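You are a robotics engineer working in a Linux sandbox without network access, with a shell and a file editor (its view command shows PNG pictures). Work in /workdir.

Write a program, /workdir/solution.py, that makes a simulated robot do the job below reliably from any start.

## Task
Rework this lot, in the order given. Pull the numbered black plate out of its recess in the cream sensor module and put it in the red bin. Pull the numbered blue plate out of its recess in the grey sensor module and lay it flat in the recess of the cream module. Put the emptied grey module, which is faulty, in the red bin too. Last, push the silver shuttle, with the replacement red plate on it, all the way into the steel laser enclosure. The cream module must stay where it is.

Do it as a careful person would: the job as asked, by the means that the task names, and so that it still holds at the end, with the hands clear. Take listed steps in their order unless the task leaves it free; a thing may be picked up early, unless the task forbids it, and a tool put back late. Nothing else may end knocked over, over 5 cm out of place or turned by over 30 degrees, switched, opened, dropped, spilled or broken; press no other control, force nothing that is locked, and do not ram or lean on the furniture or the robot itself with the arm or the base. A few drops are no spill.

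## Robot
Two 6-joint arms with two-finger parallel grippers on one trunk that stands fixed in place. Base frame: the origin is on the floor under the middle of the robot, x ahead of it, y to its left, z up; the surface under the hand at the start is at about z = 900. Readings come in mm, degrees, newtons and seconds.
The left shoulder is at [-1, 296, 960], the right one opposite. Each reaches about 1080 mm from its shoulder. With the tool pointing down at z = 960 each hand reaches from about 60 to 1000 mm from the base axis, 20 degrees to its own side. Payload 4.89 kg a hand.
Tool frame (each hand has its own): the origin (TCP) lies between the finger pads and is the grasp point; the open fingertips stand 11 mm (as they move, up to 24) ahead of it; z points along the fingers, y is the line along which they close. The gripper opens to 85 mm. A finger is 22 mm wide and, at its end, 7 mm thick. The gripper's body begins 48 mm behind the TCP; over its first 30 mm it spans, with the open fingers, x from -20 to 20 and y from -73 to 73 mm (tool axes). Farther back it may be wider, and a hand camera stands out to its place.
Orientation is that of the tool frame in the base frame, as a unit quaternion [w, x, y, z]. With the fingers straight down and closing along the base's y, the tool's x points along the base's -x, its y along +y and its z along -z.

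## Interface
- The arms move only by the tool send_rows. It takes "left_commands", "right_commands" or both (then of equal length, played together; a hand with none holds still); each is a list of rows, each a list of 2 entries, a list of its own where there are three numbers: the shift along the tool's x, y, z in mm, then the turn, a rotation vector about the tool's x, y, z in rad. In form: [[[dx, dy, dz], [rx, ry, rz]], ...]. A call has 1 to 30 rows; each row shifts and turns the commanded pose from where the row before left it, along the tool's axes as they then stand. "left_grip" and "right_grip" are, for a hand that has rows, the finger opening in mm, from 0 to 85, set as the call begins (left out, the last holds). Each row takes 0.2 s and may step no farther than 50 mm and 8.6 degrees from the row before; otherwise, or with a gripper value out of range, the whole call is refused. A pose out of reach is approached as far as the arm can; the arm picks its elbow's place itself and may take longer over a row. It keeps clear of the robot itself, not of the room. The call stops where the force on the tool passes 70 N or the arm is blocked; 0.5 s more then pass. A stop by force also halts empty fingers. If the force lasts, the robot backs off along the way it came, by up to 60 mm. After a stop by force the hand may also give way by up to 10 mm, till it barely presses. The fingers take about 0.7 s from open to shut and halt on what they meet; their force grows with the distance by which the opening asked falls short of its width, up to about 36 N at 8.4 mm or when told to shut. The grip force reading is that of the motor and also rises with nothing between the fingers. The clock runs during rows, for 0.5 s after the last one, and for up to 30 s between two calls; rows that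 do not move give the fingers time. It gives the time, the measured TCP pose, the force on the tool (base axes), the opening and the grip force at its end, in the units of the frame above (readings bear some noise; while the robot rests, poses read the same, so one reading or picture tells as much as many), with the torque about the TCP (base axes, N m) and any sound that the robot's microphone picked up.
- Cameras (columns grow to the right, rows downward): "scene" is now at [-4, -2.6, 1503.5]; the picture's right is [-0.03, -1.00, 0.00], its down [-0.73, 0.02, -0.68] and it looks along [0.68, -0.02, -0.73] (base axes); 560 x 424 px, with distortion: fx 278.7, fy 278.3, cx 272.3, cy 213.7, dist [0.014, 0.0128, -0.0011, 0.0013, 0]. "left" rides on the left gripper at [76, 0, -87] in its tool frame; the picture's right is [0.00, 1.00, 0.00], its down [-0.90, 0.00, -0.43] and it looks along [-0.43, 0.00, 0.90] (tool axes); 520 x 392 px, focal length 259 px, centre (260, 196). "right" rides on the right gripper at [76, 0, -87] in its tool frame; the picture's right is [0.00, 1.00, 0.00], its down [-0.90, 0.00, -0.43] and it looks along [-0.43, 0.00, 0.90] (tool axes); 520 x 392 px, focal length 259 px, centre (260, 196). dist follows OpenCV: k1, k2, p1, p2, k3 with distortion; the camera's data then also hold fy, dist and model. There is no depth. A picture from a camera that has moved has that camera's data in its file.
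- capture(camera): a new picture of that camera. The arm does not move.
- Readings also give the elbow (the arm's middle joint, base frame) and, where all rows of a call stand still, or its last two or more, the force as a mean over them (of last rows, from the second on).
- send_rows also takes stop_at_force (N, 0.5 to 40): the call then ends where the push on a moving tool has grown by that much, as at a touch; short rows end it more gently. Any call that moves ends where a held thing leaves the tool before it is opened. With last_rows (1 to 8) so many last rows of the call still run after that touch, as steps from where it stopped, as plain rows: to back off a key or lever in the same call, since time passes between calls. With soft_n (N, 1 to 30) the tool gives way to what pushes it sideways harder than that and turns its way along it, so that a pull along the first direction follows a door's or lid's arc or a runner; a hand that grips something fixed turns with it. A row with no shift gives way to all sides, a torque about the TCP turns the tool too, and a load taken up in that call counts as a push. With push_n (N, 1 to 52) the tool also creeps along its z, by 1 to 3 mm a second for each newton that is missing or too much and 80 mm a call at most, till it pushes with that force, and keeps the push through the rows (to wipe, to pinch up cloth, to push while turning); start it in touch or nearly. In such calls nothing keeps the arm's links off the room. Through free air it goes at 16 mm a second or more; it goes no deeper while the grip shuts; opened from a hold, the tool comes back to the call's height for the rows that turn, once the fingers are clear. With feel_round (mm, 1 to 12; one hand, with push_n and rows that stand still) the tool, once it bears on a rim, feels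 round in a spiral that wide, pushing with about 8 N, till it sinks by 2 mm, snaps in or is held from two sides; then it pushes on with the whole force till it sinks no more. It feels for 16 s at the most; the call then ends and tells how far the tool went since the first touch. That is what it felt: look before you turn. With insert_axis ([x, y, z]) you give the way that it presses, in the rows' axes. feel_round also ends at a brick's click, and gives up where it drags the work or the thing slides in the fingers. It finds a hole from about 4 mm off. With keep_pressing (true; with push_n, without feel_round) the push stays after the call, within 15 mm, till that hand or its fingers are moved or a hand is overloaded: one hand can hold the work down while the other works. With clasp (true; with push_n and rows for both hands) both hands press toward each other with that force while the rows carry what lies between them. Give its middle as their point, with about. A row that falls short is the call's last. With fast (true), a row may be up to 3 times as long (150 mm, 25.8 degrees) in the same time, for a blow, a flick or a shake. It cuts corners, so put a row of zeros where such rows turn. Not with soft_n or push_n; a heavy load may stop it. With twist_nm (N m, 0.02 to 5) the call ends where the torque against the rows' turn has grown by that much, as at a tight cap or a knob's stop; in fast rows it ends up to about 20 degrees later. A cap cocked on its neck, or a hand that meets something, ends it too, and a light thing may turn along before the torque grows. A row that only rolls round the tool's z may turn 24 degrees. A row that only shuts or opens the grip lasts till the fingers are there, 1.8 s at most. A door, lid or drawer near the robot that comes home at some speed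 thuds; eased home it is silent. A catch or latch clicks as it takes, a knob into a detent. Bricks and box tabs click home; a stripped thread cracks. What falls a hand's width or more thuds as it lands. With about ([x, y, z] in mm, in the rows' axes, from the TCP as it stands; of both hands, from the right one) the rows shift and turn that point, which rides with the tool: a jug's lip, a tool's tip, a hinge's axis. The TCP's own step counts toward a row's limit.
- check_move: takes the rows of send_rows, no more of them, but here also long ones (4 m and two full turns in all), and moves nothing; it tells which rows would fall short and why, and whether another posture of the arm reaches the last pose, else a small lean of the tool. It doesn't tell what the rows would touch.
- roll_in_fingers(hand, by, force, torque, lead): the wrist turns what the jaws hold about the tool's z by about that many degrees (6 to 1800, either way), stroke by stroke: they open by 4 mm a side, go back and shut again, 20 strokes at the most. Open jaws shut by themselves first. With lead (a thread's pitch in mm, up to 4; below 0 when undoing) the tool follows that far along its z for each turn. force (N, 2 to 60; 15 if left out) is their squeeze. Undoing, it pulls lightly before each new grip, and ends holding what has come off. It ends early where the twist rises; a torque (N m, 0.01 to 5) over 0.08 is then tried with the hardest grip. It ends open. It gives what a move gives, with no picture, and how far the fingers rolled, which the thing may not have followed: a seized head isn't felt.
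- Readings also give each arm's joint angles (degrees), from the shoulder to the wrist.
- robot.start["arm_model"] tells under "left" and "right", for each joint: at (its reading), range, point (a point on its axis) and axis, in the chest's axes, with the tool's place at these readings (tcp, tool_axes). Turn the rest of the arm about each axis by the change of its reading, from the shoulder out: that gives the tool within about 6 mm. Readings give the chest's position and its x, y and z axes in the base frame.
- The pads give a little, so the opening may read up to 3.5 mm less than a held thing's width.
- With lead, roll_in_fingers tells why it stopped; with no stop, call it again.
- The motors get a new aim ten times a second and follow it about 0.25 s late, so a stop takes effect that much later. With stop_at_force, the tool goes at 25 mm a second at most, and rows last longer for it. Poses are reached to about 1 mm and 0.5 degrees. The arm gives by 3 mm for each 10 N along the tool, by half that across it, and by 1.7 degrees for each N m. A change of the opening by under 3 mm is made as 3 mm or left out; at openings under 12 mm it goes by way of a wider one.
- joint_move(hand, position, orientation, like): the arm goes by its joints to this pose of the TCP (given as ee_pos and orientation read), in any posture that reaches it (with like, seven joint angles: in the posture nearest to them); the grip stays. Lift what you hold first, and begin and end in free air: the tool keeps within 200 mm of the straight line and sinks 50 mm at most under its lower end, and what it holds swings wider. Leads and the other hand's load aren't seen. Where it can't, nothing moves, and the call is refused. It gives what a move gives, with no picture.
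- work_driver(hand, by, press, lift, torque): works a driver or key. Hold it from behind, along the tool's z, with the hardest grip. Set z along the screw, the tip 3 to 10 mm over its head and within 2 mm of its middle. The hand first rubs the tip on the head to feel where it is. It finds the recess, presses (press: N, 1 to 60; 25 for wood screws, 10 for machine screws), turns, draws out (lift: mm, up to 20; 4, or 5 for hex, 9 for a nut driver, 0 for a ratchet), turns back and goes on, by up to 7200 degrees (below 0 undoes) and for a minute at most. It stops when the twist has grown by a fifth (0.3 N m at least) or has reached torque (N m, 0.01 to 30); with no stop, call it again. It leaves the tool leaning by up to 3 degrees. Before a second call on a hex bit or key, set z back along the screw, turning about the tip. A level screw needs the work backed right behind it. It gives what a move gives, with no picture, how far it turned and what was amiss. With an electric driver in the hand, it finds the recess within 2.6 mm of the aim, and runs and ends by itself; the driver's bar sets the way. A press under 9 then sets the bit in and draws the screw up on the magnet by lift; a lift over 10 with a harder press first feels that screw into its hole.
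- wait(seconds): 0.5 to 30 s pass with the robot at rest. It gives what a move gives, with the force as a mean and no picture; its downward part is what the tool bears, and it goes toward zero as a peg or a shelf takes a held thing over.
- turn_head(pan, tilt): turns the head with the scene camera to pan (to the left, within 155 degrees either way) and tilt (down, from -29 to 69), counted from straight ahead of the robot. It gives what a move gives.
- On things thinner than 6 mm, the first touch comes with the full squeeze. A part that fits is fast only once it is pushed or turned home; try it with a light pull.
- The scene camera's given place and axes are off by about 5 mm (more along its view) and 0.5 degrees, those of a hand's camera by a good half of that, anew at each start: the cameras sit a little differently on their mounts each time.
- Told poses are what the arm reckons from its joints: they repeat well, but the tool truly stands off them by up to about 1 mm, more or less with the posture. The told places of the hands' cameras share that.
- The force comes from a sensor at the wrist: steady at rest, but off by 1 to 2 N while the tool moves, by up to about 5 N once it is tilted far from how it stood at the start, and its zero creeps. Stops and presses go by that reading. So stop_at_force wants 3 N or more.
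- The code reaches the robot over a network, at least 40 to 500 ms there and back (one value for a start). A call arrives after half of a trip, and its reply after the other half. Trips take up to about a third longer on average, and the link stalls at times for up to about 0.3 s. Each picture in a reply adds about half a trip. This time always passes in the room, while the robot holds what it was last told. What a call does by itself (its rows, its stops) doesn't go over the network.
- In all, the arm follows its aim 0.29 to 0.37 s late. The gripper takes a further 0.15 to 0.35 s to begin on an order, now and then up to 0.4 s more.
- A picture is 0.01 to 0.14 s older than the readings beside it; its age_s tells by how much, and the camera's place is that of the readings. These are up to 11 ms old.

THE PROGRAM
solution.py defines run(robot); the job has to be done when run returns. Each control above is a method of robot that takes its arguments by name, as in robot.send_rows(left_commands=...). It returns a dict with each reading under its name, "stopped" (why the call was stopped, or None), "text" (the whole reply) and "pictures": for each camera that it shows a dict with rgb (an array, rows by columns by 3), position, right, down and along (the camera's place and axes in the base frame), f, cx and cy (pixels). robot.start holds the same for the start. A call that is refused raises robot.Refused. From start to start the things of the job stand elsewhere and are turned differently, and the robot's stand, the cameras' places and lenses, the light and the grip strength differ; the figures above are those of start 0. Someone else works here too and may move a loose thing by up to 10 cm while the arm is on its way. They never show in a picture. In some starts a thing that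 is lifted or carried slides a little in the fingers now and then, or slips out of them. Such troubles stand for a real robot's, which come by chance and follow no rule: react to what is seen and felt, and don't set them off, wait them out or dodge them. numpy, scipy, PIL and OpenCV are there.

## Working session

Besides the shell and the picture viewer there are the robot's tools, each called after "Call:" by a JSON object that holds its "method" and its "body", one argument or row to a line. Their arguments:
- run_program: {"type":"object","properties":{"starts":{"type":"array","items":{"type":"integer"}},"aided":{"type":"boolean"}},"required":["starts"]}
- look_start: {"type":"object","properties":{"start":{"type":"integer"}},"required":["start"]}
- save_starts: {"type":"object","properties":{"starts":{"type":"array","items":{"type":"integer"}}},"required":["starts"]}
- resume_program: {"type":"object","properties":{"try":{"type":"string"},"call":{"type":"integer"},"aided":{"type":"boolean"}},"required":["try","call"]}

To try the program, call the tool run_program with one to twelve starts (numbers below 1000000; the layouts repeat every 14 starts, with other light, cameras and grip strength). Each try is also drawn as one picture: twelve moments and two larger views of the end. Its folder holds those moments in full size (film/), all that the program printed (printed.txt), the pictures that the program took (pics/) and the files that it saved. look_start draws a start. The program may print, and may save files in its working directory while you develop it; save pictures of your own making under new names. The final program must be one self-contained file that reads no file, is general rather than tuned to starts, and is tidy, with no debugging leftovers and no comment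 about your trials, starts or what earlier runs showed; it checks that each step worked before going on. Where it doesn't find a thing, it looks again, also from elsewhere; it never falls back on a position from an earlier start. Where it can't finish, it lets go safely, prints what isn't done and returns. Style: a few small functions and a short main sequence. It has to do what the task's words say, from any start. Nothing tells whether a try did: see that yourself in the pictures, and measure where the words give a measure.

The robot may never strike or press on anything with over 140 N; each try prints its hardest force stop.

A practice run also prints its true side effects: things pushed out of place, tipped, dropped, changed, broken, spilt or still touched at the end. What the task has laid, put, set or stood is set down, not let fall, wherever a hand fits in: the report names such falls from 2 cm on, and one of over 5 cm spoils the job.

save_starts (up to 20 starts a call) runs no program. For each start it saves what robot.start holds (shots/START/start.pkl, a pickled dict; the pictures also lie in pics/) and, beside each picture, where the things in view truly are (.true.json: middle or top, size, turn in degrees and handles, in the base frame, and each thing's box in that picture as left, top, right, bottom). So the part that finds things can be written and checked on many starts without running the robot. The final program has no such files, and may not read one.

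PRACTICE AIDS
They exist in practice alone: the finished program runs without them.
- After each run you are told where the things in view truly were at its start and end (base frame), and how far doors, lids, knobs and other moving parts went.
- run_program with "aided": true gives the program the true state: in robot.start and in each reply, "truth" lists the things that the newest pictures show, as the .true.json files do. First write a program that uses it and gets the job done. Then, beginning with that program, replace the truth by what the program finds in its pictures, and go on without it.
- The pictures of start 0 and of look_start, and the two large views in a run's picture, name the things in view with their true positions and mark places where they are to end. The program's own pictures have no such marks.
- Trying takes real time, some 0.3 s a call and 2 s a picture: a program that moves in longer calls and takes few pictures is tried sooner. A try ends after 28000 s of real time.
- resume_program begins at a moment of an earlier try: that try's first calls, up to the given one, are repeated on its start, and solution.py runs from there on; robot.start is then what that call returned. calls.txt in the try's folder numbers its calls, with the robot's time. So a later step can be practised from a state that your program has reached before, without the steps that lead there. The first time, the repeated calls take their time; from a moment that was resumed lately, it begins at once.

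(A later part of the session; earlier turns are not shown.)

View /tmp/o.png

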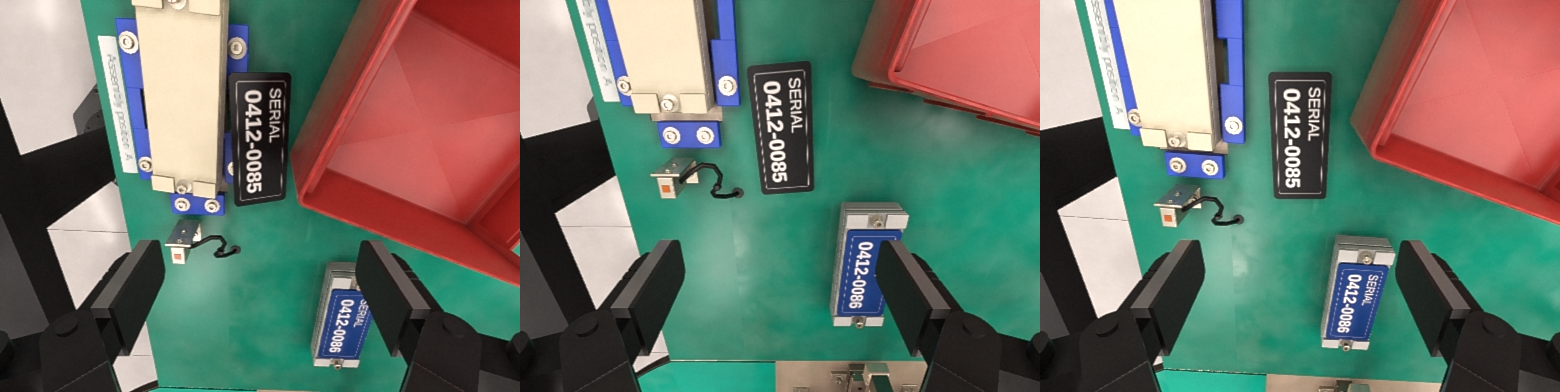

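```bash
cd /workdir && wc -l dev/main.py && sed -n 1,400p dev/main.py
```

```text
785 dev/main.py
"""Rework a lot of sensor modules with the left arm, guided by its hand camera and by touch.

Lengths are in mm and angles in degrees. The pose of a thing is [x, y, z, yaw, pitch, roll] of the middle
of its top in the base frame; its own x runs along its length.
"""
import itertools

import cv2
import numpy as np
from scipy.spatial.transform import Rotation as Rot

UP = np.array([0.0, 0.0, 1.0])
TRAVEL = 145      # height of the TCP over the table for looking, and for passing over the bin
LOW = 73          # the same for carrying a plate over everything else
OVERHANG = 7.5    # how far a plate is slid off the middle of its module to get a finger beside it
HAND_ROOM = 82    # free width that the rocking hand needs beside the middle of a module
HANDLE = 179      # from the shuttle's handle to the middle of the red plate
STROKE = 150      # the shuttle's way into the enclosure
TRIES = 20
ROLLS = {'cream module': 8, 'grey module': 11}    # rocking angle; the nest leaves less room for it
FOOTPRINTS = {'bin': (101, 71), 'grey module': (72, 28),           # half length and half width
              'cream module': (157, 47), 'red plate': (200, 45)}    # with the nest and its sensors; with the shuttle
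LOOKOUTS = ((470, 110, 0), (560, 40, -90), (520, 240, 0), (600, 160, 45))    # x, y and yaw of the hand


class Unfinished(Exception):
    """A step cannot be completed."""


class Slipped(Exception):
    """The held thing has left the fingers."""


# ---------------------------------------------------------------- geometry

def heading(yaw):
    return np.array([np.cos(np.radians(yaw)), np.sin(np.radians(yaw)), 0.0])


def wrap(angle, period=180):
    return (angle + period / 2) % period - period / 2


def turn_of(pose):
    return Rot.from_euler('ZYX', pose[..., 3:], degrees=True)


def point_of(pose, along=0.0, across=0.0):
    return pose[:3] + along * heading(pose[3]) + across * heading(pose[3] + 90)


def local(pose, points):
    """Points as (along, across, up) from a level thing."""
    return (points - pose[:3]) @ np.array([heading(pose[3]), heading(pose[3] + 90), UP]).T


def apart(one, other):
    return np.linalg.norm(one[:2] - other[:2])


def tilt_of(pose):
    return np.hypot(pose[4], pose[5])


def ramp(value, low, high):
    return np.clip((value - low) / (high - low), 0, 1)


# ---------------------------------------------------------------- what the things look like
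# A model is a list of (picture layer, wanted or not, points on the thing). A look holds a rough model, to search with
# at some levels over the table, and fine ones with their least scores, to measure with from a spread of poses.

def outline(length, width, offsets, z=0.0, keep=lambda x, y: True, spacing=6.0):
    """Points along the sides of a rectangle, moved outward by each of the offsets."""
    points = []
    for d, side in itertools.product(offsets, (-0.5, 0.5)):
        points += [(x, side * (width + 2 * d), z) for x in np.linspace(4 - length / 2, length / 2 - 4, round(length / spacing))
                   if keep(x, side * width)]
        points += [(side * (length + 2 * d), y, z) for y in np.linspace(4 - width / 2, width / 2 - 4, round(width / spacing))
                   if keep(side * length, y)]
    return np.array(points)


def edge(layer, length, width, depths, **options):
    """A rectangle that has the layer inside and not outside."""
    return [(layer, True, outline(length, width, [-d for d in depths], **options)),
            (layer, False, outline(length, width, depths, **options))]


def patch(length, width, x=0.0, y=0.0, z=0.0):
    return np.array([(x + a * length, y + b * width, z) for a in np.linspace(-.5, .5, 6) for b in np.linspace(-.5, .5, 3)])


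def plate_look(colour):
    """A numbered plate: white text and a thin white border line on its colour; its back is plain."""
    beside_line = outline(98.4, 39.6, [-2, 2, 4])
    face = [('line', True, outline(98.4, 39.6, [0], spacing=1.5)), ('light', False, beside_line), (colour, True, beside_line)]
    return {'rough': edge(colour, 112, 52, [4], spacing=12) + [('text', True, patch(30, 22, x)) for x in (-20, 20)]
            + [(colour, False, patch(4, 40, x)) for x in (-62, 62)],
            'fine': [(face, 0.35), (edge(colour, 109, 49, [.7, 2, 4]), 0.7)],
            'levels': (25, 4), 'spread': [3, 3, 3, 2, 3, 3]}


def module_look(in_nest):
    """A module: two pale end pads, with or without the nest's blue blocks beside it."""
    nest = [('blue', in_nest, np.vstack([patch(50, 0, y=y, z=-12) for y in (-40, 40)]))]
    pads = edge('light', 142, 54, [.6, 1.5, 3], keep=lambda x, y: abs(x) > 58 and abs(y) > 9, spacing=2.5)
    return {'rough': [('pale', True, patch(6, 40, x)) for x in (-64, 64)] + nest
            + [('pale', False, outline(142, 54, [d], spacing=12)) for d in (4, 9)],
            'fine': [(pads + nest, 0.45 if in_nest else 0.5)],
            'levels': (24.5,) if in_nest else (26.5,), 'spread': [2, 2, 0 if in_nest else 3, 1.5, 0, 0]}


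def bin_look():
    """The bin from above: its rim, which is lower at the front, between two posts."""
    pieces = [edge('red', 198, 139, [.7, 2, 5], keep=lambda x, y: x > -99),
              edge('red', 198, 139, [.7, 2, 5], keep=lambda x, y: x == -99 and abs(y) > 61, spacing=1),
              edge('red', 194, 125, [.7, 2, 5], z=-37, keep=lambda x, y: x == -97)]
    return {'rough': [('red', True, patch(150, 100))] + edge('red', 198, 139, [9], spacing=16),
            'fine': [([('red', inside, np.vstack([piece[not inside][2] for piece in pieces])) for inside in (True, False)], 0.35)],
            'levels': (90,), 'spread': [4, 4, 2, 2, 0, 0]}


LOOKS = {
    'black plate': plate_look('black'),
    'blue plate': plate_look('blue'),
    'cream module': module_look(True),
    'grey module': module_look(False),
    'nest': {'rough': [('blue', True, patch(70, 8, y=y)) for y in (-39, 39)] + [('blue', False, patch(130, 40))]
             + [('blue', True, patch(12, 34, x)) for x in (-84, 84)], 'levels': (14,)},
    'red plate': {'rough': edge('red', 110, 50, [6], spacing=12) + edge('red', 110, 50, [12], spacing=12),
                  'fine': [(edge('red', 110, 50, [1, 3]), 0.5)], 'levels': (57,), 'spread': [3, 3, 0, 2, 0, 0]},
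    'bin': bin_look(),
}


def layers_of(rgb):
    """Maps from 0 to 1 of the colours and of local contrast, little affected by the exposure."""
    r, g, b = cv2.split(cv2.GaussianBlur(rgb.astype(np.float32), (0, 0), .7) + 12)
    grey = np.minimum(np.minimum(r, g), b)
    white = float(np.percentile(grey, 98))
    low, high = cv2.erode(grey, np.ones((25, 25))), cv2.dilate(grey, np.ones((25, 25)))
    red = ramp((r - g - 1.5 * np.maximum(g - b, 0)) / r, .15, .4)
    blue = ramp((b - np.maximum(r, .9 * g)) / b, .2, .35)
    neutral = 1 - np.maximum(np.maximum(red, blue), ramp((g - r) / g, .12, .25))
    pale = neutral * ramp(grey / white, .4, .55)
    strokes, line = (cv2.morphologyEx(grey, cv2.MORPH_TOPHAT, np.ones((size, size))) for size in (11, 5))
    return {'red': red, 'blue': blue, 'black': neutral - pale, 'pale': pale,
            'light': (grey - low) / np.maximum(high - low, 40), 'line': ramp(line / (high - low + 20), 0, .3),
            'text': .45 + .55 * ramp(cv2.GaussianBlur(strokes, (0, 0), 3) / white, .03, .15)}


class View:
    """One picture, in which models are matched."""

    def __init__(self, picture, camera_shift=0.0):
        lens = np.array([[picture['f'], 0, picture['cx']], [0, picture['f'], picture['cy']], [0, 0, 1]])
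        self.matrix = lens @ np.array([picture['right'], picture['down'], picture['along']])
        self.origin = np.array(picture['position'], float) + camera_shift
        self.size = picture['rgb'].shape[1::-1]
        self.layers = layers_of(picture['rgb'])
        self.random = np.random.default_rng(0)

    def rate(self, model, poses):
        """How well the model fits at each of the poses, from 0 to 1."""
        turns = (self.matrix @ turn_of(poses).as_matrix()).astype(np.float32)
        shifts = ((poses[:, :3] - self.origin) @ self.matrix.T).astype(np.float32)
        score = 1
        for layer, wanted, points in model:
            u, v, w = np.moveaxis(turns @ points.T.astype(np.float32) + shifts[:, :, None], 1, 0)
            w = np.maximum(w, 1)
            share = cv2.remap(self.layers[layer], u / w, v / w, cv2.INTER_LINEAR).mean(1)
            score = score * (share if wanted else 1 - share)
        return score

    def refine(self, model, pose, spread, rounds=22, first=3000):
        """Evolutionary search round a pose; gives (score, pose)."""
        cloud = pose + self.random.normal(size=(first, 6)) * spread * self.random.uniform(.1, 1.3, (first, 1))
        for _ in range(rounds):
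            best = cloud[np.argsort(-self.rate(model, cloud))[:40]]
            parents = best[(40 * self.random.random(300) ** 1.5).astype(int)]
            cloud = np.vstack([best, parents + self.random.normal(size=(300, 40)) @ (best - best.mean(0)) * .19])
        pose = best[:10].mean(0)
        return self.rate(model, pose[None])[0] * (tilt_of(pose) < 45), pose

    def scan(self, model, centre, reach):
        """The three likeliest (score, pose) of a level thing within reach of a centre, the best first."""
        steps, yaws = np.arange(-reach, reach + 1, 7.0), np.arange(0, 180, 12)
        poses = np.array([(centre[0] + x, centre[1] + y, centre[2], 0, 0, 0) for x in steps for y in steps])
        seen = (poses[:, :3] - self.origin) @ self.matrix.T
        poses = poses[np.all((seen[:, :2] > 0) & (seen[:, :2] < seen[:, 2:] * self.size), 1)]
        if not len(poses):
            return []
        scores = np.array([self.rate(model, poses + [0, 0, 0, yaw, 0, 0]) for yaw in yaws])
        poses[:, 3], scores, found = yaws[scores.argmax(0)], scores.max(0), []
        for _ in range(3):
            best = poses[scores.argmax()]
            found.append(self.refine(model, best, [4, 4, 0, 6, 0, 0], rounds=4, first=400))
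            scores[np.linalg.norm(poses[:, :2] - best[:2], axis=1) < 40] = -1
        return sorted(found, key=lambda item: -item[0])

    def fit(self, name, guesses, margin=0.0):
        """The exact pose of a thing that is near one of the guesses, or None; a close call goes to the first."""
        flips = (0, 180) if name == 'bin' else (0,)
        for model, least in LOOKS[name]['fine']:
            fits = [self.refine(model, guess + [0, 0, 0, flip, 0, 0], LOOKS[name]['spread']) for guess in guesses for flip in flips]
            score, pose = max(fits, key=lambda item: item[0] + 0.04 * (item is fits[0]))
            if score > least + margin:
                return pose
        return None


# ---------------------------------------------------------------- the arm

def downward(yaw, roll=0.0, lean=0.0):
    """Fingers down and closing across the heading; a roll lowers the finger on its left, a lean points both forward."""
    return Rot.from_euler('ZYX', [yaw, -lean, -roll], degrees=True) * Rot.from_quat([0, 1, 0, 0])


def tip_reach(gap):
    """How far the fingertips stand ahead of the TCP at an opening."""
    return np.sqrt(57.15 ** 2 - (gap / 2 - 5.2) ** 2) - 32.2


def rows_between(start, turn, end, rotation, step):
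    """The rows of a straight move from one pose to another."""
    shift, twist = np.subtract(end, start), (turn.inv() * rotation).as_rotvec()
    count = int(np.ceil(max(1, np.linalg.norm(shift) / step, np.degrees(np.linalg.norm(twist)) / 8)))
    return [[(turn * Rot.from_rotvec(twist * i / count)).inv().apply(shift / count).tolist(), (twist / count).tolist()]
            for i in range(count)]


class Arm:
    """Straight moves of one hand to poses in the base frame."""

    def __init__(self, robot, side):
        self.robot, self.side, self.loaded = robot, side, False
        self.read(robot.start)
        self.aim = self.position, self.rotation

    def read(self, reply):
        w, x, y, z = reply[self.side + '_orientation']
        self.position, self.rotation = np.array(reply[self.side + '_ee_pos'], float), Rot.from_quat([x, y, z, w])
        self.gap = reply[self.side + '_finger_gap']

    def move(self, position, rotation=None, grip=None, step=40.0, rest=0, pressing=False, via=None, **options):
        """Gives True if the move ran to its end. A pressing hand goes on from its aim, not from where it stands."""
        start, turn = self.aim if pressing else (self.position, self.rotation)
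        position, rotation = np.array(position, float), self.aim[1] if rotation is None else rotation
        rows = rows_between(start, turn, position if via is None else via, rotation, step)
        if via is not None:
            rows += rows_between(via, rotation, position, rotation, step)
        rows += [[[0, 0, 0], [0, 0, 0]]] * rest
        if grip is not None:
            options[self.side + '_grip'] = float(grip)
        for i in range(0, len(rows), 30):
            reply = self.robot.send_rows(**{self.side + '_commands': rows[i:i + 30]}, **options)
            self.read(reply)
            self.aim = (self.position, self.rotation) if reply['stopped'] else (position, rotation)
            if self.loaded and self.gap < 47.5:
                self.loaded = False
                raise Slipped
            if reply['stopped']:
                return False
        return True

    def grip(self, gap):
        self.move(self.aim[0], grip=gap, rest=3, pressing=True)

    def take_hold(self):
        self.grip(0)
        self.loaded = True

    def let_go(self):
        self.loaded = False
        self.grip(self.gap + 6)

    def touch(self, depth):
        """Goes down gently; gives True if something was met within the depth."""
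        return not self.move(self.aim[0] - depth * UP, step=2, pressing=True, stop_at_force=3)

    def tip_height(self):
        """The height of the higher fingertip."""
        return max((self.position + self.rotation.apply([0, y * self.gap, tip_reach(self.gap)]))[2] for y in (-.5, .5))

    def yaw(self):
        x, y, _ = self.rotation.apply([-1, 0, 0])
        return np.degrees(np.arctan2(y, x))

    def easy_yaw(self, yaw):
        """Of the two turns of the hand that suit a thing, the nearer one that the wrist makes with ease."""
        return min((y for y in wrap(yaw) + np.array([-180, 0, 180]) if -125 <= y <= 75), key=lambda y: abs(y - self.yaw()))


# ---------------------------------------------------------------- finding things

class Station:
    """The working arm, the newest picture, and where the things were last seen."""

    def __init__(self, robot):
        self.robot, self.arm = robot, Arm(robot, 'left')
        self.table, self.camera_shift = 900.0, np.zeros(3)
        self.places, self.view = {}, None

    def snap(self, camera='left'):
        shift = self.arm.rotation.apply(self.camera_shift) if camera == 'left' else 0.0
        self.view = View(self.robot.capture(camera=camera)['pictures'][camera], shift)
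        return self.view

    def rise(self):
        if self.arm.position[2] < self.table + TRAVEL - 5:
            self.arm.move([*self.arm.position[:2], self.table + TRAVEL], step=20)

    def hover(self, place, yaw, higher=0.0):
        """Takes the hand over a place, clear of the things on the bench; an empty hand opens."""
        arm = self.arm
        self.rise()
        if abs(yaw - arm.yaw()) > 170:
            arm.move(arm.position, downward((yaw + arm.yaw()) / 2))
        arm.move([place[0], place[1], self.table + TRAVEL + higher], downward(yaw), grip=None if arm.loaded else 85, rest=1)

    def guesses(self, name, centre, reach, least=0.0):
        """Likely poses of a thing in the newest picture, the best first."""
        found = [item for level in LOOKS[name]['levels']
                 for item in self.view.scan(LOOKS[name]['rough'], [*centre[:2], self.table + level], reach)]
        return [pose for score, pose in sorted(found, key=lambda item: -item[0]) if score > least][:3]

    def survey(self, least):
        """Finds things roughly, anywhere on the bench, going from lookout to lookout till each has its least score."""
        missing = list(least)
        for (x, y, yaw), camera in itertools.product(LOOKOUTS, ('left', 'scene')):
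            if camera == 'left':
                self.hover((x, y), yaw, higher=185)
            self.snap(camera)
            for name in list(missing):
                for pose in self.guesses(name, (600, 50), 450, least[name])[:1]:
                    self.places[name] = pose
                    missing.remove(name)
            if not missing:
                return
        raise Unfinished('not found: ' + ', '.join(missing))

    def look_down(self, name, guess, yaw):
        """The pose of a thing, or None, from over where it is thought to be; the camera is kept inside a module's ends."""
        self.hover(guess[:3] + (-8 if name == 'bin' else 18) * heading(yaw), yaw)
        pose = self.snap().fit(name, [guess], margin=0.22)
        return self.view.fit(name, [guess] + self.guesses(name, guess, 120)) if pose is None else pose

    def find(self, name, turn=0):
        """Follows a thing from where it was last seen till it lies right under the hand; gives its pose."""
        arm, last, guess = self.arm, self.places[name], self.places[name]
        for other_side in (0, 90, 45, 135):
            for _ in range(4):
                pose = self.look_down(name, guess, arm.easy_yaw(guess[3] + turn))
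                if pose is None:
                    break
                if apart(pose, guess) < 12 and abs(wrap(pose[3] - guess[3])) < 12:
                    self.places[name] = pose
                    return pose
                last = guess = pose
            self.hover(last, arm.easy_yaw(last[3] + other_side), higher=170)
            self.snap()
            guess = (self.guesses(name, last, 170, 0.1) + [last])[0]
        raise Unfinished(f'the {name} was not found')

    def module_under(self, plate):
        """Name and pose of the module that a plate lies on in the newest picture, turned the way of the hand."""
        for name in ('cream module', 'grey module'):
            level = np.array([*plate[:2], self.table + LOOKS[name]['levels'][0], plate[3], 0, 0])
            module = self.view.fit(name, [level] + self.guesses(name, plate, 35)[:1])
            if module is not None and abs(plate[2] - module[2]) < 8 and abs(wrap(plate[3] - module[3])) < 20:
                module[3] = self.arm.easy_yaw(module[3])
                self.places[name] = module
                return name, module
        return None, None

    def in_hand(self, name):
        """The pose of the held thing in the newest picture; unseen, it is taken to sit in the middle of the grip."""
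        guesses = [np.array([*self.arm.position - depth * UP, self.arm.yaw(), 0, 0]) for depth in (12, 6, 18)]
        pose = self.view.fit(name, guesses)
        return guesses[0] if pose is None else pose


def calibrate(station):
    """Learns how the hand camera sits and how high the table is, from two opposite views of the black plate and a touch."""
    arm = station.arm
    first, rotation = station.find('black plate'), arm.rotation
    second = station.look_down('black plate', first, arm.yaw() - np.copysign(180, arm.yaw()))
    if second is None or apart(first, second) > 20:
        raise Unfinished('the black plate was not seen from its other end')
    middle = (first[:3] + second[:3]) / 2
    arm.grip(20)
    arm.move(middle + (tip_reach(20) + 10) * UP, step=25, rest=1)
    if not arm.touch(22):
        raise Unfinished('the black plate was not felt where it was seen')
    middle[2] = arm.tip_height()
    station.camera_shift = rotation.inv().apply(middle - first[:3])
    station.table = middle[2] - 24.5
    station.places['black plate'][:3] = middle
```

```bash
cd /workdir && sed -n 400,820p dev/main.py
```

```text
# ---------------------------------------------------------------- picking up

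def bin_beside(station, module):
    """How far across from the middle of a module the bin's rim is, at the place of the hand; signed."""
    bin_ = station.places['bin']
    rim = local(module, bin_[:3] + turn_of(bin_).apply(outline(198, 139, [0], spacing=3)))
    beside = rim[np.abs(rim[:, 0]) < 20, 1]
    return min(beside, key=abs, default=np.copysign(999, rim[:, 1].mean()))


def make_room(station, module):
    """Looks at the bin anew if it shows close to the module under the hand, and slides it aside if the hand would brush it."""
    arm = station.arm
    bench = np.array([[*point_of(module, 0, across)[:2], station.table, module[3], 0, 0] for across in range(-160, 161, 10)])
    if station.view.rate([('red', True, patch(50, 6))], bench).max() < 0.15:
        return
    bin_ = station.find('bin')
    beside = bin_beside(station, module)
    if abs(beside) < HAND_ROOM:
        wall = min((point_of(bin_, across=y) for y in (-68, 68)), key=lambda point: apart(point, station.places['blue plate']))
        shift = np.copysign(min(HAND_ROOM + 4 - abs(beside), 38), beside) * heading(module[3] + 90)
        arm.move([*wall[:2], arm.position[2]], downward(arm.easy_yaw(bin_[3])), grip=26, rest=4)
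        if arm.move(wall + 2 * UP, step=5, stop_at_force=5):
            arm.grip(0)
            arm.move(arm.aim[0] + shift, step=4, rest=1, pressing=True, stop_at_force=15)
            arm.grip(20)
        station.find('bin')
    station.hover(module, module[3])


def fingers_at(module, side, along, across, z, roll, gap):
    """The TCP pose with the fingertips' middle over a point of a module and the higher tip at z."""
    rotation = downward(module[3], side * roll)
    tips = point_of(module, along, side * across)
    tips[2] = z - gap / 2 * abs(np.sin(np.radians(roll)))
    return tips - rotation.apply([0, 0, tip_reach(gap)]), rotation


def slide_plate(station, name, module, side, goal):
    """Drags a plate with one fingertip till it lies flat in the middle of its recess, or `goal` to one side of that."""
    arm, plate = station.arm, station.places[name]
    arm.grip(56)
    arm.move(*fingers_at(module, side, 0, 12, plate[2] + 14, 6, 56), step=25, rest=1)
    for _ in range(4):
        plate = station.snap().fit(name, [plate, station.places[name]])
        if plate is None:
            return False
        station.places[name] = plate
        along, across, _ = local(module, plate[:3]) * [1, side, 1]
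        raised_end = -110 * turn_of(plate).apply(UP) @ heading(module[3])
        if abs(raised_end) > 1.8:
            along = np.sign(raised_end) * max(abs(along), 2.5)
        if abs(along) < 1.5 and abs(across - goal) < 1.5:
            return True
        start = 12 + max(across, 0)
        arm.move(*fingers_at(module, side, along, start, plate[2] + 5, 6, 56), step=10, rest=1)
        if not arm.touch(12):
            return False
        pressed = arm.tip_height() - 1
        arm.move(*fingers_at(module, side, along, start, pressed, 6, 56), pressing=True)
        arm.move(*fingers_at(module, side, 0, start + goal - across, pressed, 6, 56), step=3, rest=1, pressing=True)
        arm.move(arm.aim[0] + 8 * UP, pressing=True, rest=1)
        plate = np.array([*point_of(module, 0, side * goal), module[3], 0, 0])
    return False


def rock_out(arm, module, lid, side, roll):
    """Takes a plate that overhangs its module: each finger in turn dips past the lid's edge, for a deep grip."""
    def go(across, z, lean, gap=50, **options):
        arm.move(*fingers_at(module, side, 0, across, z, lean, gap), **options)

    go(6, lid + 6, roll, gap=56, rest=1)
    if not arm.touch(11) or arm.tip_height() > lid + 2.2:
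        return False
    lid = arm.tip_height()
    arm.grip(46)
    go(6, lid - .7, 0, pressing=True)
    go(-6, lid - .5, 0, step=5, pressing=True)
    go(-6, lid - 1.5, -roll, rest=3, pressing=True)
    arm.take_hold()
    go(0, lid + 20, 0, step=10)
    return True


def pinch_up(station, name):
    """Takes a plate from a flat top by its edges, with the fingertips pressed on that top; the shallow grip wants a slow lift."""
    arm, plate = station.arm, station.places[name]
    arm.move([*plate[:2], arm.position[2]], downward(arm.easy_yaw(plate[3])), grip=58, rest=3)
    if not arm.move([*plate[:2], max(plate[2], station.table) + tip_reach(58) + 10], step=5, stop_at_force=5):
        return False
    if not arm.touch(22) or arm.tip_height() > plate[2] + 3:
        return False
    arm.take_hold()
    arm.move(arm.position + 6 * UP, step=1)
    arm.move(arm.position + 20 * UP, step=5, rest=1)
    return True


def room(station, others, middle, yaw, length, width):
    """The gap between a rectangle on the bench and the nearest of the other things."""
    points = middle + Rot.from_euler('Z', yaw, degrees=True).apply(outline(length, width, [0], spacing=8))
    return min((np.abs(local(station.places[other], points)[:, :2]) - FOOTPRINTS[other]).max(1).min() for other in others)


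def within_bench(station, name, point):
    """How far inside the part of the bench that is known to be there a point is."""
    known = np.array([station.places[other][:2] for other in (name, *FOOTPRINTS)] + [station.places['cream module'][:2] + [0, 60]])
    return min(*point[:2] - known.min(0), *known.max(0) - point[:2]) + 25


def drag_flat(station, name):
    """Draws a plate that leans on something downhill with the shut fingertips, off its prop; gives True if it did."""
    arm, plate = station.arm, station.places[name]
    normal = turn_of(plate).apply(UP)
    toward = np.degrees(np.arctan2(normal[1], normal[0]))
    if tilt_of(plate) < 8 or plate[2] < station.table + 6 or within_bench(station, name, plate[:3] + 45 * heading(toward)) < 0:
        return False
    uphill = turn_of(plate).inv().apply(-heading(toward)) * [1, 1, 0]
    spot = plate[:3] + turn_of(plate).apply(uphill / np.abs(uphill / [46, 17, 1]).max()) + 11 * heading(toward)
    arm.move([*spot[:2], arm.position[2]], downward(arm.easy_yaw(toward)), grip=0, rest=4)
    arm.move(spot + (tip_reach(0) + 10) * UP, step=5, stop_at_force=4)
    arm.touch(20)
    arm.move(arm.position + 56 * heading(toward), step=2, push_n=5)
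    station.places[name][:3] += 25 * heading(toward)
    return True


def way_out(station, name, wanted):
    """Start, hand heading and shift of the shortest push that leaves the hand the wanted room round a thing, or the most it can."""
    middle, yaw, others = station.places[name][:3], station.places[name][3], set(FOOTPRINTS) - {name}
    size = (110, 50) if 'plate' in name else (142, 54)

    def merit(place):
        return min(room(station, others, place, yaw, 28, size[1] + 30), room(station, ['bin'], place, yaw, 46, 138), wanted)

    best, push = merit(middle) + 2, None
    tightest = min(room(station, others, middle, yaw, *size), 2) - 6
    for turn, slant in itertools.product((0, 180, 90, 270), (0, -7, 7, -14, 14, -21, 21)):
        way = heading(yaw + turn + slant)
        start = middle - (size[turn % 180 // 90] / 2 + 16) / np.cos(np.radians(slant)) * way
        for reach in range(0, 250, 10):
            end = middle + reach * way
            if room(station, others, start + reach * way, yaw + turn, 28, 20) < 0 \
                    or room(station, others, end, yaw, *size) < tightest or within_bench(station, name, end) < 0:
                break
            value = merit(end) - (reach + 3 * abs(slant)) / 200
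            if value > best:
                best, push = value, (start, yaw + turn, (reach + 8) * way)
    return push


def push_clear(station, name, wanted):
    """Pushes a thing out from between others with the shut fingertips, leaning away from the bin; gives True if it did."""
    arm, push = station.arm, way_out(station, name, wanted)
    if push is None:
        return False
    start, toward, shift = push
    yaw = arm.easy_yaw(toward)
    cramped = ramp(room(station, ['bin'], start + shift / 2, yaw, np.linalg.norm(shift) + 40, 10), 65, 20)
    rotation = downward(yaw, roll=-25 * cramped * np.sign((station.places['bin'][:3] - start) @ heading(yaw + 90)))
    start = np.array([*start[:2], station.table + 8]) - rotation.apply([0, 0, tip_reach(0)])
    arm.move([*start[:2], arm.position[2]], rotation, grip=0, rest=4)
    if arm.move(start, step=5, stop_at_force=5) and arm.touch(12):
        arm.move(arm.aim[0] + 0.7 * UP, pressing=True)
        arm.move(arm.aim[0] + shift, step=5, pressing=True, stop_at_force=12)
        station.places[name][:2] += (arm.position - start)[:2]
    return True


def away_from_bin(station, module):
    return -np.sign(bin_beside(station, module))


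def take_plate(station, name, failures):
    """Picks up the plate under the hand, or gets it ready for that, in another way after each failure; gives True if it is held."""
    plate = station.places[name]
    base, module = station.module_under(plate)
    if module is None:
        if failures % 3 == 0 and drag_flat(station, name):
            return False
        if failures % 3 < 2 and plate[2] < station.table + 20 and push_clear(station, name, 5 + 4 * failures):
            return False
        return pinch_up(station, name)
    make_room(station, module)
    side = away_from_bin(station, module)
    return slide_plate(station, name, module, side, OVERHANG) \
        and rock_out(station.arm, module, station.places[name][2] - 3, side, ROLLS[base])


def take_module(station, name, failures):
    """Picks up the module under the hand; gives True if it is held."""
    arm, module = station.arm, station.places[name]
    if failures % 3 < 2 and push_clear(station, name, 5 + 4 * failures):
        return False
    arm.grip(68)
    arm.move(module[:3] + (tip_reach(68) + 12) * UP, downward(arm.easy_yaw(module[3])), step=25, rest=1)
    again = station.snap().fit(name, [module])
    if again is None or apart(again, module) > 4:
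        return False
    if not arm.move(module[:3] + (tip_reach(54) - 16) * UP, step=5, stop_at_force=6):
        return False
    arm.take_hold()
    return True


# ---------------------------------------------------------------- putting down

def passes_bin(station, way):
    """Tells whether a plate that is carried low, through poses (x, y, z, yaw) of the hand, keeps clear of the bin."""
    return all(room(station, ['bin'], pose[:3], pose[3], *size) > 0 for pose in way for size in ((120, 62), (46, 106)))


def leave_nest(station):
    """Takes the held plate sideways from over the nest before it is raised, for the bench ends close behind the nest."""
    arm, cream = station.arm, station.places['cream module']
    for across in range(100, 0, -10):
        place = point_of(cream, 0, -away_from_bin(station, cream) * across)
        if passes_bin(station, [np.array([*place, arm.yaw()])]):
            arm.move([*place[:2], arm.position[2]], step=30)
            return


def put_in_bin(station, name):
    """Sets the held thing down in the middle of the bin: a plate crosswise, a module lengthwise."""
    arm, turn = station.arm, 90 if 'plate' in name else 0
    if apart(arm.position, station.places['cream module']) < 20:
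        leave_nest(station)
    for _ in range(3):
        bin_ = station.find('bin', turn)
        load = station.in_hand(name)
        hanging = max(tip_reach(arm.gap), arm.position[2] - load[2] + (3 if turn else 27))
        along = local(np.array([*arm.position, arm.yaw()]), load[:3])[0]
        yaw = arm.easy_yaw(bin_[3] + turn)
        x, y, _ = bin_[:3] - along * heading(yaw)
        arm.move([x, y, station.table + 42 + hanging], downward(yaw), step=30, via=[x, y, arm.position[2]])
        if arm.move([x, y, station.table + 18 + hanging], step=5, stop_at_force=5) and arm.touch(30):
            station.places[name] = np.array([*bin_[:2], arm.position[2] - 20, yaw, 0, 0])
            arm.let_go()
            return
    raise Unfinished(f'the {name} meets something on its way into the bin')


def carry_plate(station, place, yaw):
    """Takes the held plate over a place, if it can round the bin rather than over it, so that it has not far to fall."""
    arm, z = station.arm, station.table + LOW
    start, end = np.array([*arm.position[:2], z, arm.yaw()]), np.array([*place[:2], z, yaw])
    for detour in range(0, 61, 15):
        middle = np.array([*(start + end)[:3] / 2, yaw])
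        middle[:2] += detour * (middle - station.places['bin'][:4])[:2] / apart(middle, station.places['bin'])
        if passes_bin(station, [*np.linspace(start, middle, 8), *np.linspace(middle, end, 8)]):
            arm.move(start[:3], step=15)
            arm.move(end[:3], downward(yaw), step=30, via=middle[:3])
            return
    station.hover(place, yaw)


def lay_in_recess(station, name):
    """Lays the held plate into the recess of the cream module."""
    arm, cream = station.arm, station.places['cream module']
    carry_plate(station, cream, arm.easy_yaw(cream[3]))
    arm.move(cream[:3] + (tip_reach(50) + 14) * UP, step=15, rest=1)
    station.snap()
    plate = station.in_hand(name)
    arm.move(arm.position + (cream[:3] - plate[:3]) * [1, 1, 0] - 6 * UP, downward(arm.yaw() + wrap(cream[3] - plate[3])), rest=1)
    arm.touch(18)
    station.places[name] = cream.copy()
    arm.let_go()


def lies_in_bin(station, name):
    bin_ = station.view.fit('bin', [station.places['bin']])
    return bin_ is not None and bool(np.all(np.abs(local(bin_, station.places[name][:3]) + 60 * UP) < [80, 55, 45]))


def lies_in_recess(station, name):
    """Tells whether the plate lies flat in the cream module; one that is a little off is slid into place."""
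    base, module = station.module_under(station.places[name])
    if base != 'cream module':
        return False
    seated = slide_plate(station, name, module, away_from_bin(station, module), 0)
    if seated and abs(wrap(station.places[name][3] - module[3])) < 3:
        return True
    station.find(name)
    return False


# ---------------------------------------------------------------- the steps

def transfer(station, name, take, put, is_there):
    """Takes a thing and puts it down, again from wherever it falls, till it is seen where it belongs."""
    arm, before, failures = station.arm, None, 0
    for attempt in range(TRIES + 1):
        pose = station.find(name).copy()
        if is_there(station, name):
            return
        failures = failures + 1 if attempt and apart(pose, before) < 5 else 0
        before = pose
        try:
            if attempt < TRIES and take(station, name, failures):
                put(station, name)
        except Slipped:
            station.places[name] = np.array([*arm.position[:2], pose[2], arm.yaw(), 0, 0])
            station.find('bin')
    raise Unfinished(f'the {name} could not be put in its place')


def prepare(station):
    Arm(station.robot, 'right').move([230, -320, 1280], downward(0))
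    station.survey({'nest': 0.09, 'blue plate': 0.55, 'bin': 0.45, 'red plate': 0.7})
    station.places['black plate'] = station.places['nest'] + [0, 0, 10, 0, 0, 0]
    station.places['cream module'] = station.places['black plate'].copy()
    station.places['grey module'] = station.places['blue plate'].copy()
    calibrate(station)
    station.find('bin')


def bin_black_plate(station):
    transfer(station, 'black plate', take_plate, put_in_bin, lies_in_bin)


def move_blue_plate(station):
    transfer(station, 'blue plate', take_plate, lay_in_recess, lies_in_recess)


def bin_grey_module(station):
    transfer(station, 'grey module', take_module, put_in_bin, lies_in_bin)


def see_shuttle(station, guess):
    """The pose of the red plate, turned toward the enclosure, from over the bench in front of it."""
    guess[3] += 180 * (local(guess, station.places['nest'][:3])[0] > 0)
    for back, higher in ((HANDLE, 20), (HANDLE + 30, 70), (HANDLE + 60, 20)):
        station.hover(point_of(station.places['red plate'], -back), wrap(guess[3], 360), higher)
        plate = station.snap().fit('red plate', [guess] + station.guesses('red plate', guess, 60)[:1])
        if plate is not None:
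            plate[3] = guess[3] + wrap(plate[3] - guess[3])
            return plate
    raise Unfinished('the shuttle was not found')


def push_shuttle(station):
    """Pushes the shuttle by its handle till it stands at its stop; the shut fingers lean forward, for reach."""
    arm = station.arm
    plate = station.places['red plate'] = see_shuttle(station, station.places['red plate'])
    start, way = point_of(plate, -HANDLE - 55), heading(plate[3])
    start[2] = station.table + 90
    arm.move(start + 60 * UP, downward(plate[3], lean=25), grip=0, rest=3)
    if not arm.move(start, step=5, stop_at_force=6):
        raise Unfinished("the way to the shuttle's handle is blocked")
    for _ in range(10):
        if not arm.move(arm.aim[0] + 21 * way, step=4, pressing=True, stop_at_force=12):
            break
    pushed = (arm.position - start) @ way - 22
    arm.move(arm.position - 30 * way, step=10)
    arm.move(arm.position + 90 * UP, grip=85, step=25, rest=2)
    home = np.array([*point_of(plate, STROKE), *plate[3:]])
    if abs(pushed - STROKE) > 12 or station.snap().rate([('red', True, patch(30, 30, -30))], home[None])[0] < 0.6:
        raise Unfinished('the shuttle did not go all the way in')


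def withdraw(station):
    """Sets down what is still held, and takes the hand clear."""
    arm = station.arm
    try:
        if arm.loaded:
            arm.move([*arm.position[:2], station.table + 15], step=3, stop_at_force=4)
            arm.let_go()
    except Slipped:
        print('What the hand held has slipped out.')
    station.hover((450, 100), -45, higher=150)


def run(robot):
    station = Station(robot)
    steps = [(prepare, 'finding the things'), (bin_black_plate, 'black plate into the bin'),
             (move_blue_plate, 'blue plate into the cream module'), (bin_grey_module, 'grey module into the bin'),
             (push_shuttle, 'shuttle into the enclosure')]
    try:
        while steps:
            steps[0][0](station)
            del steps[0]
    except (Unfinished, robot.Refused) as trouble:
        print(f'Stopped: {trouble}. Not done: ' + '; '.join(title for _, title in steps) + '.')
    withdraw(station)
```

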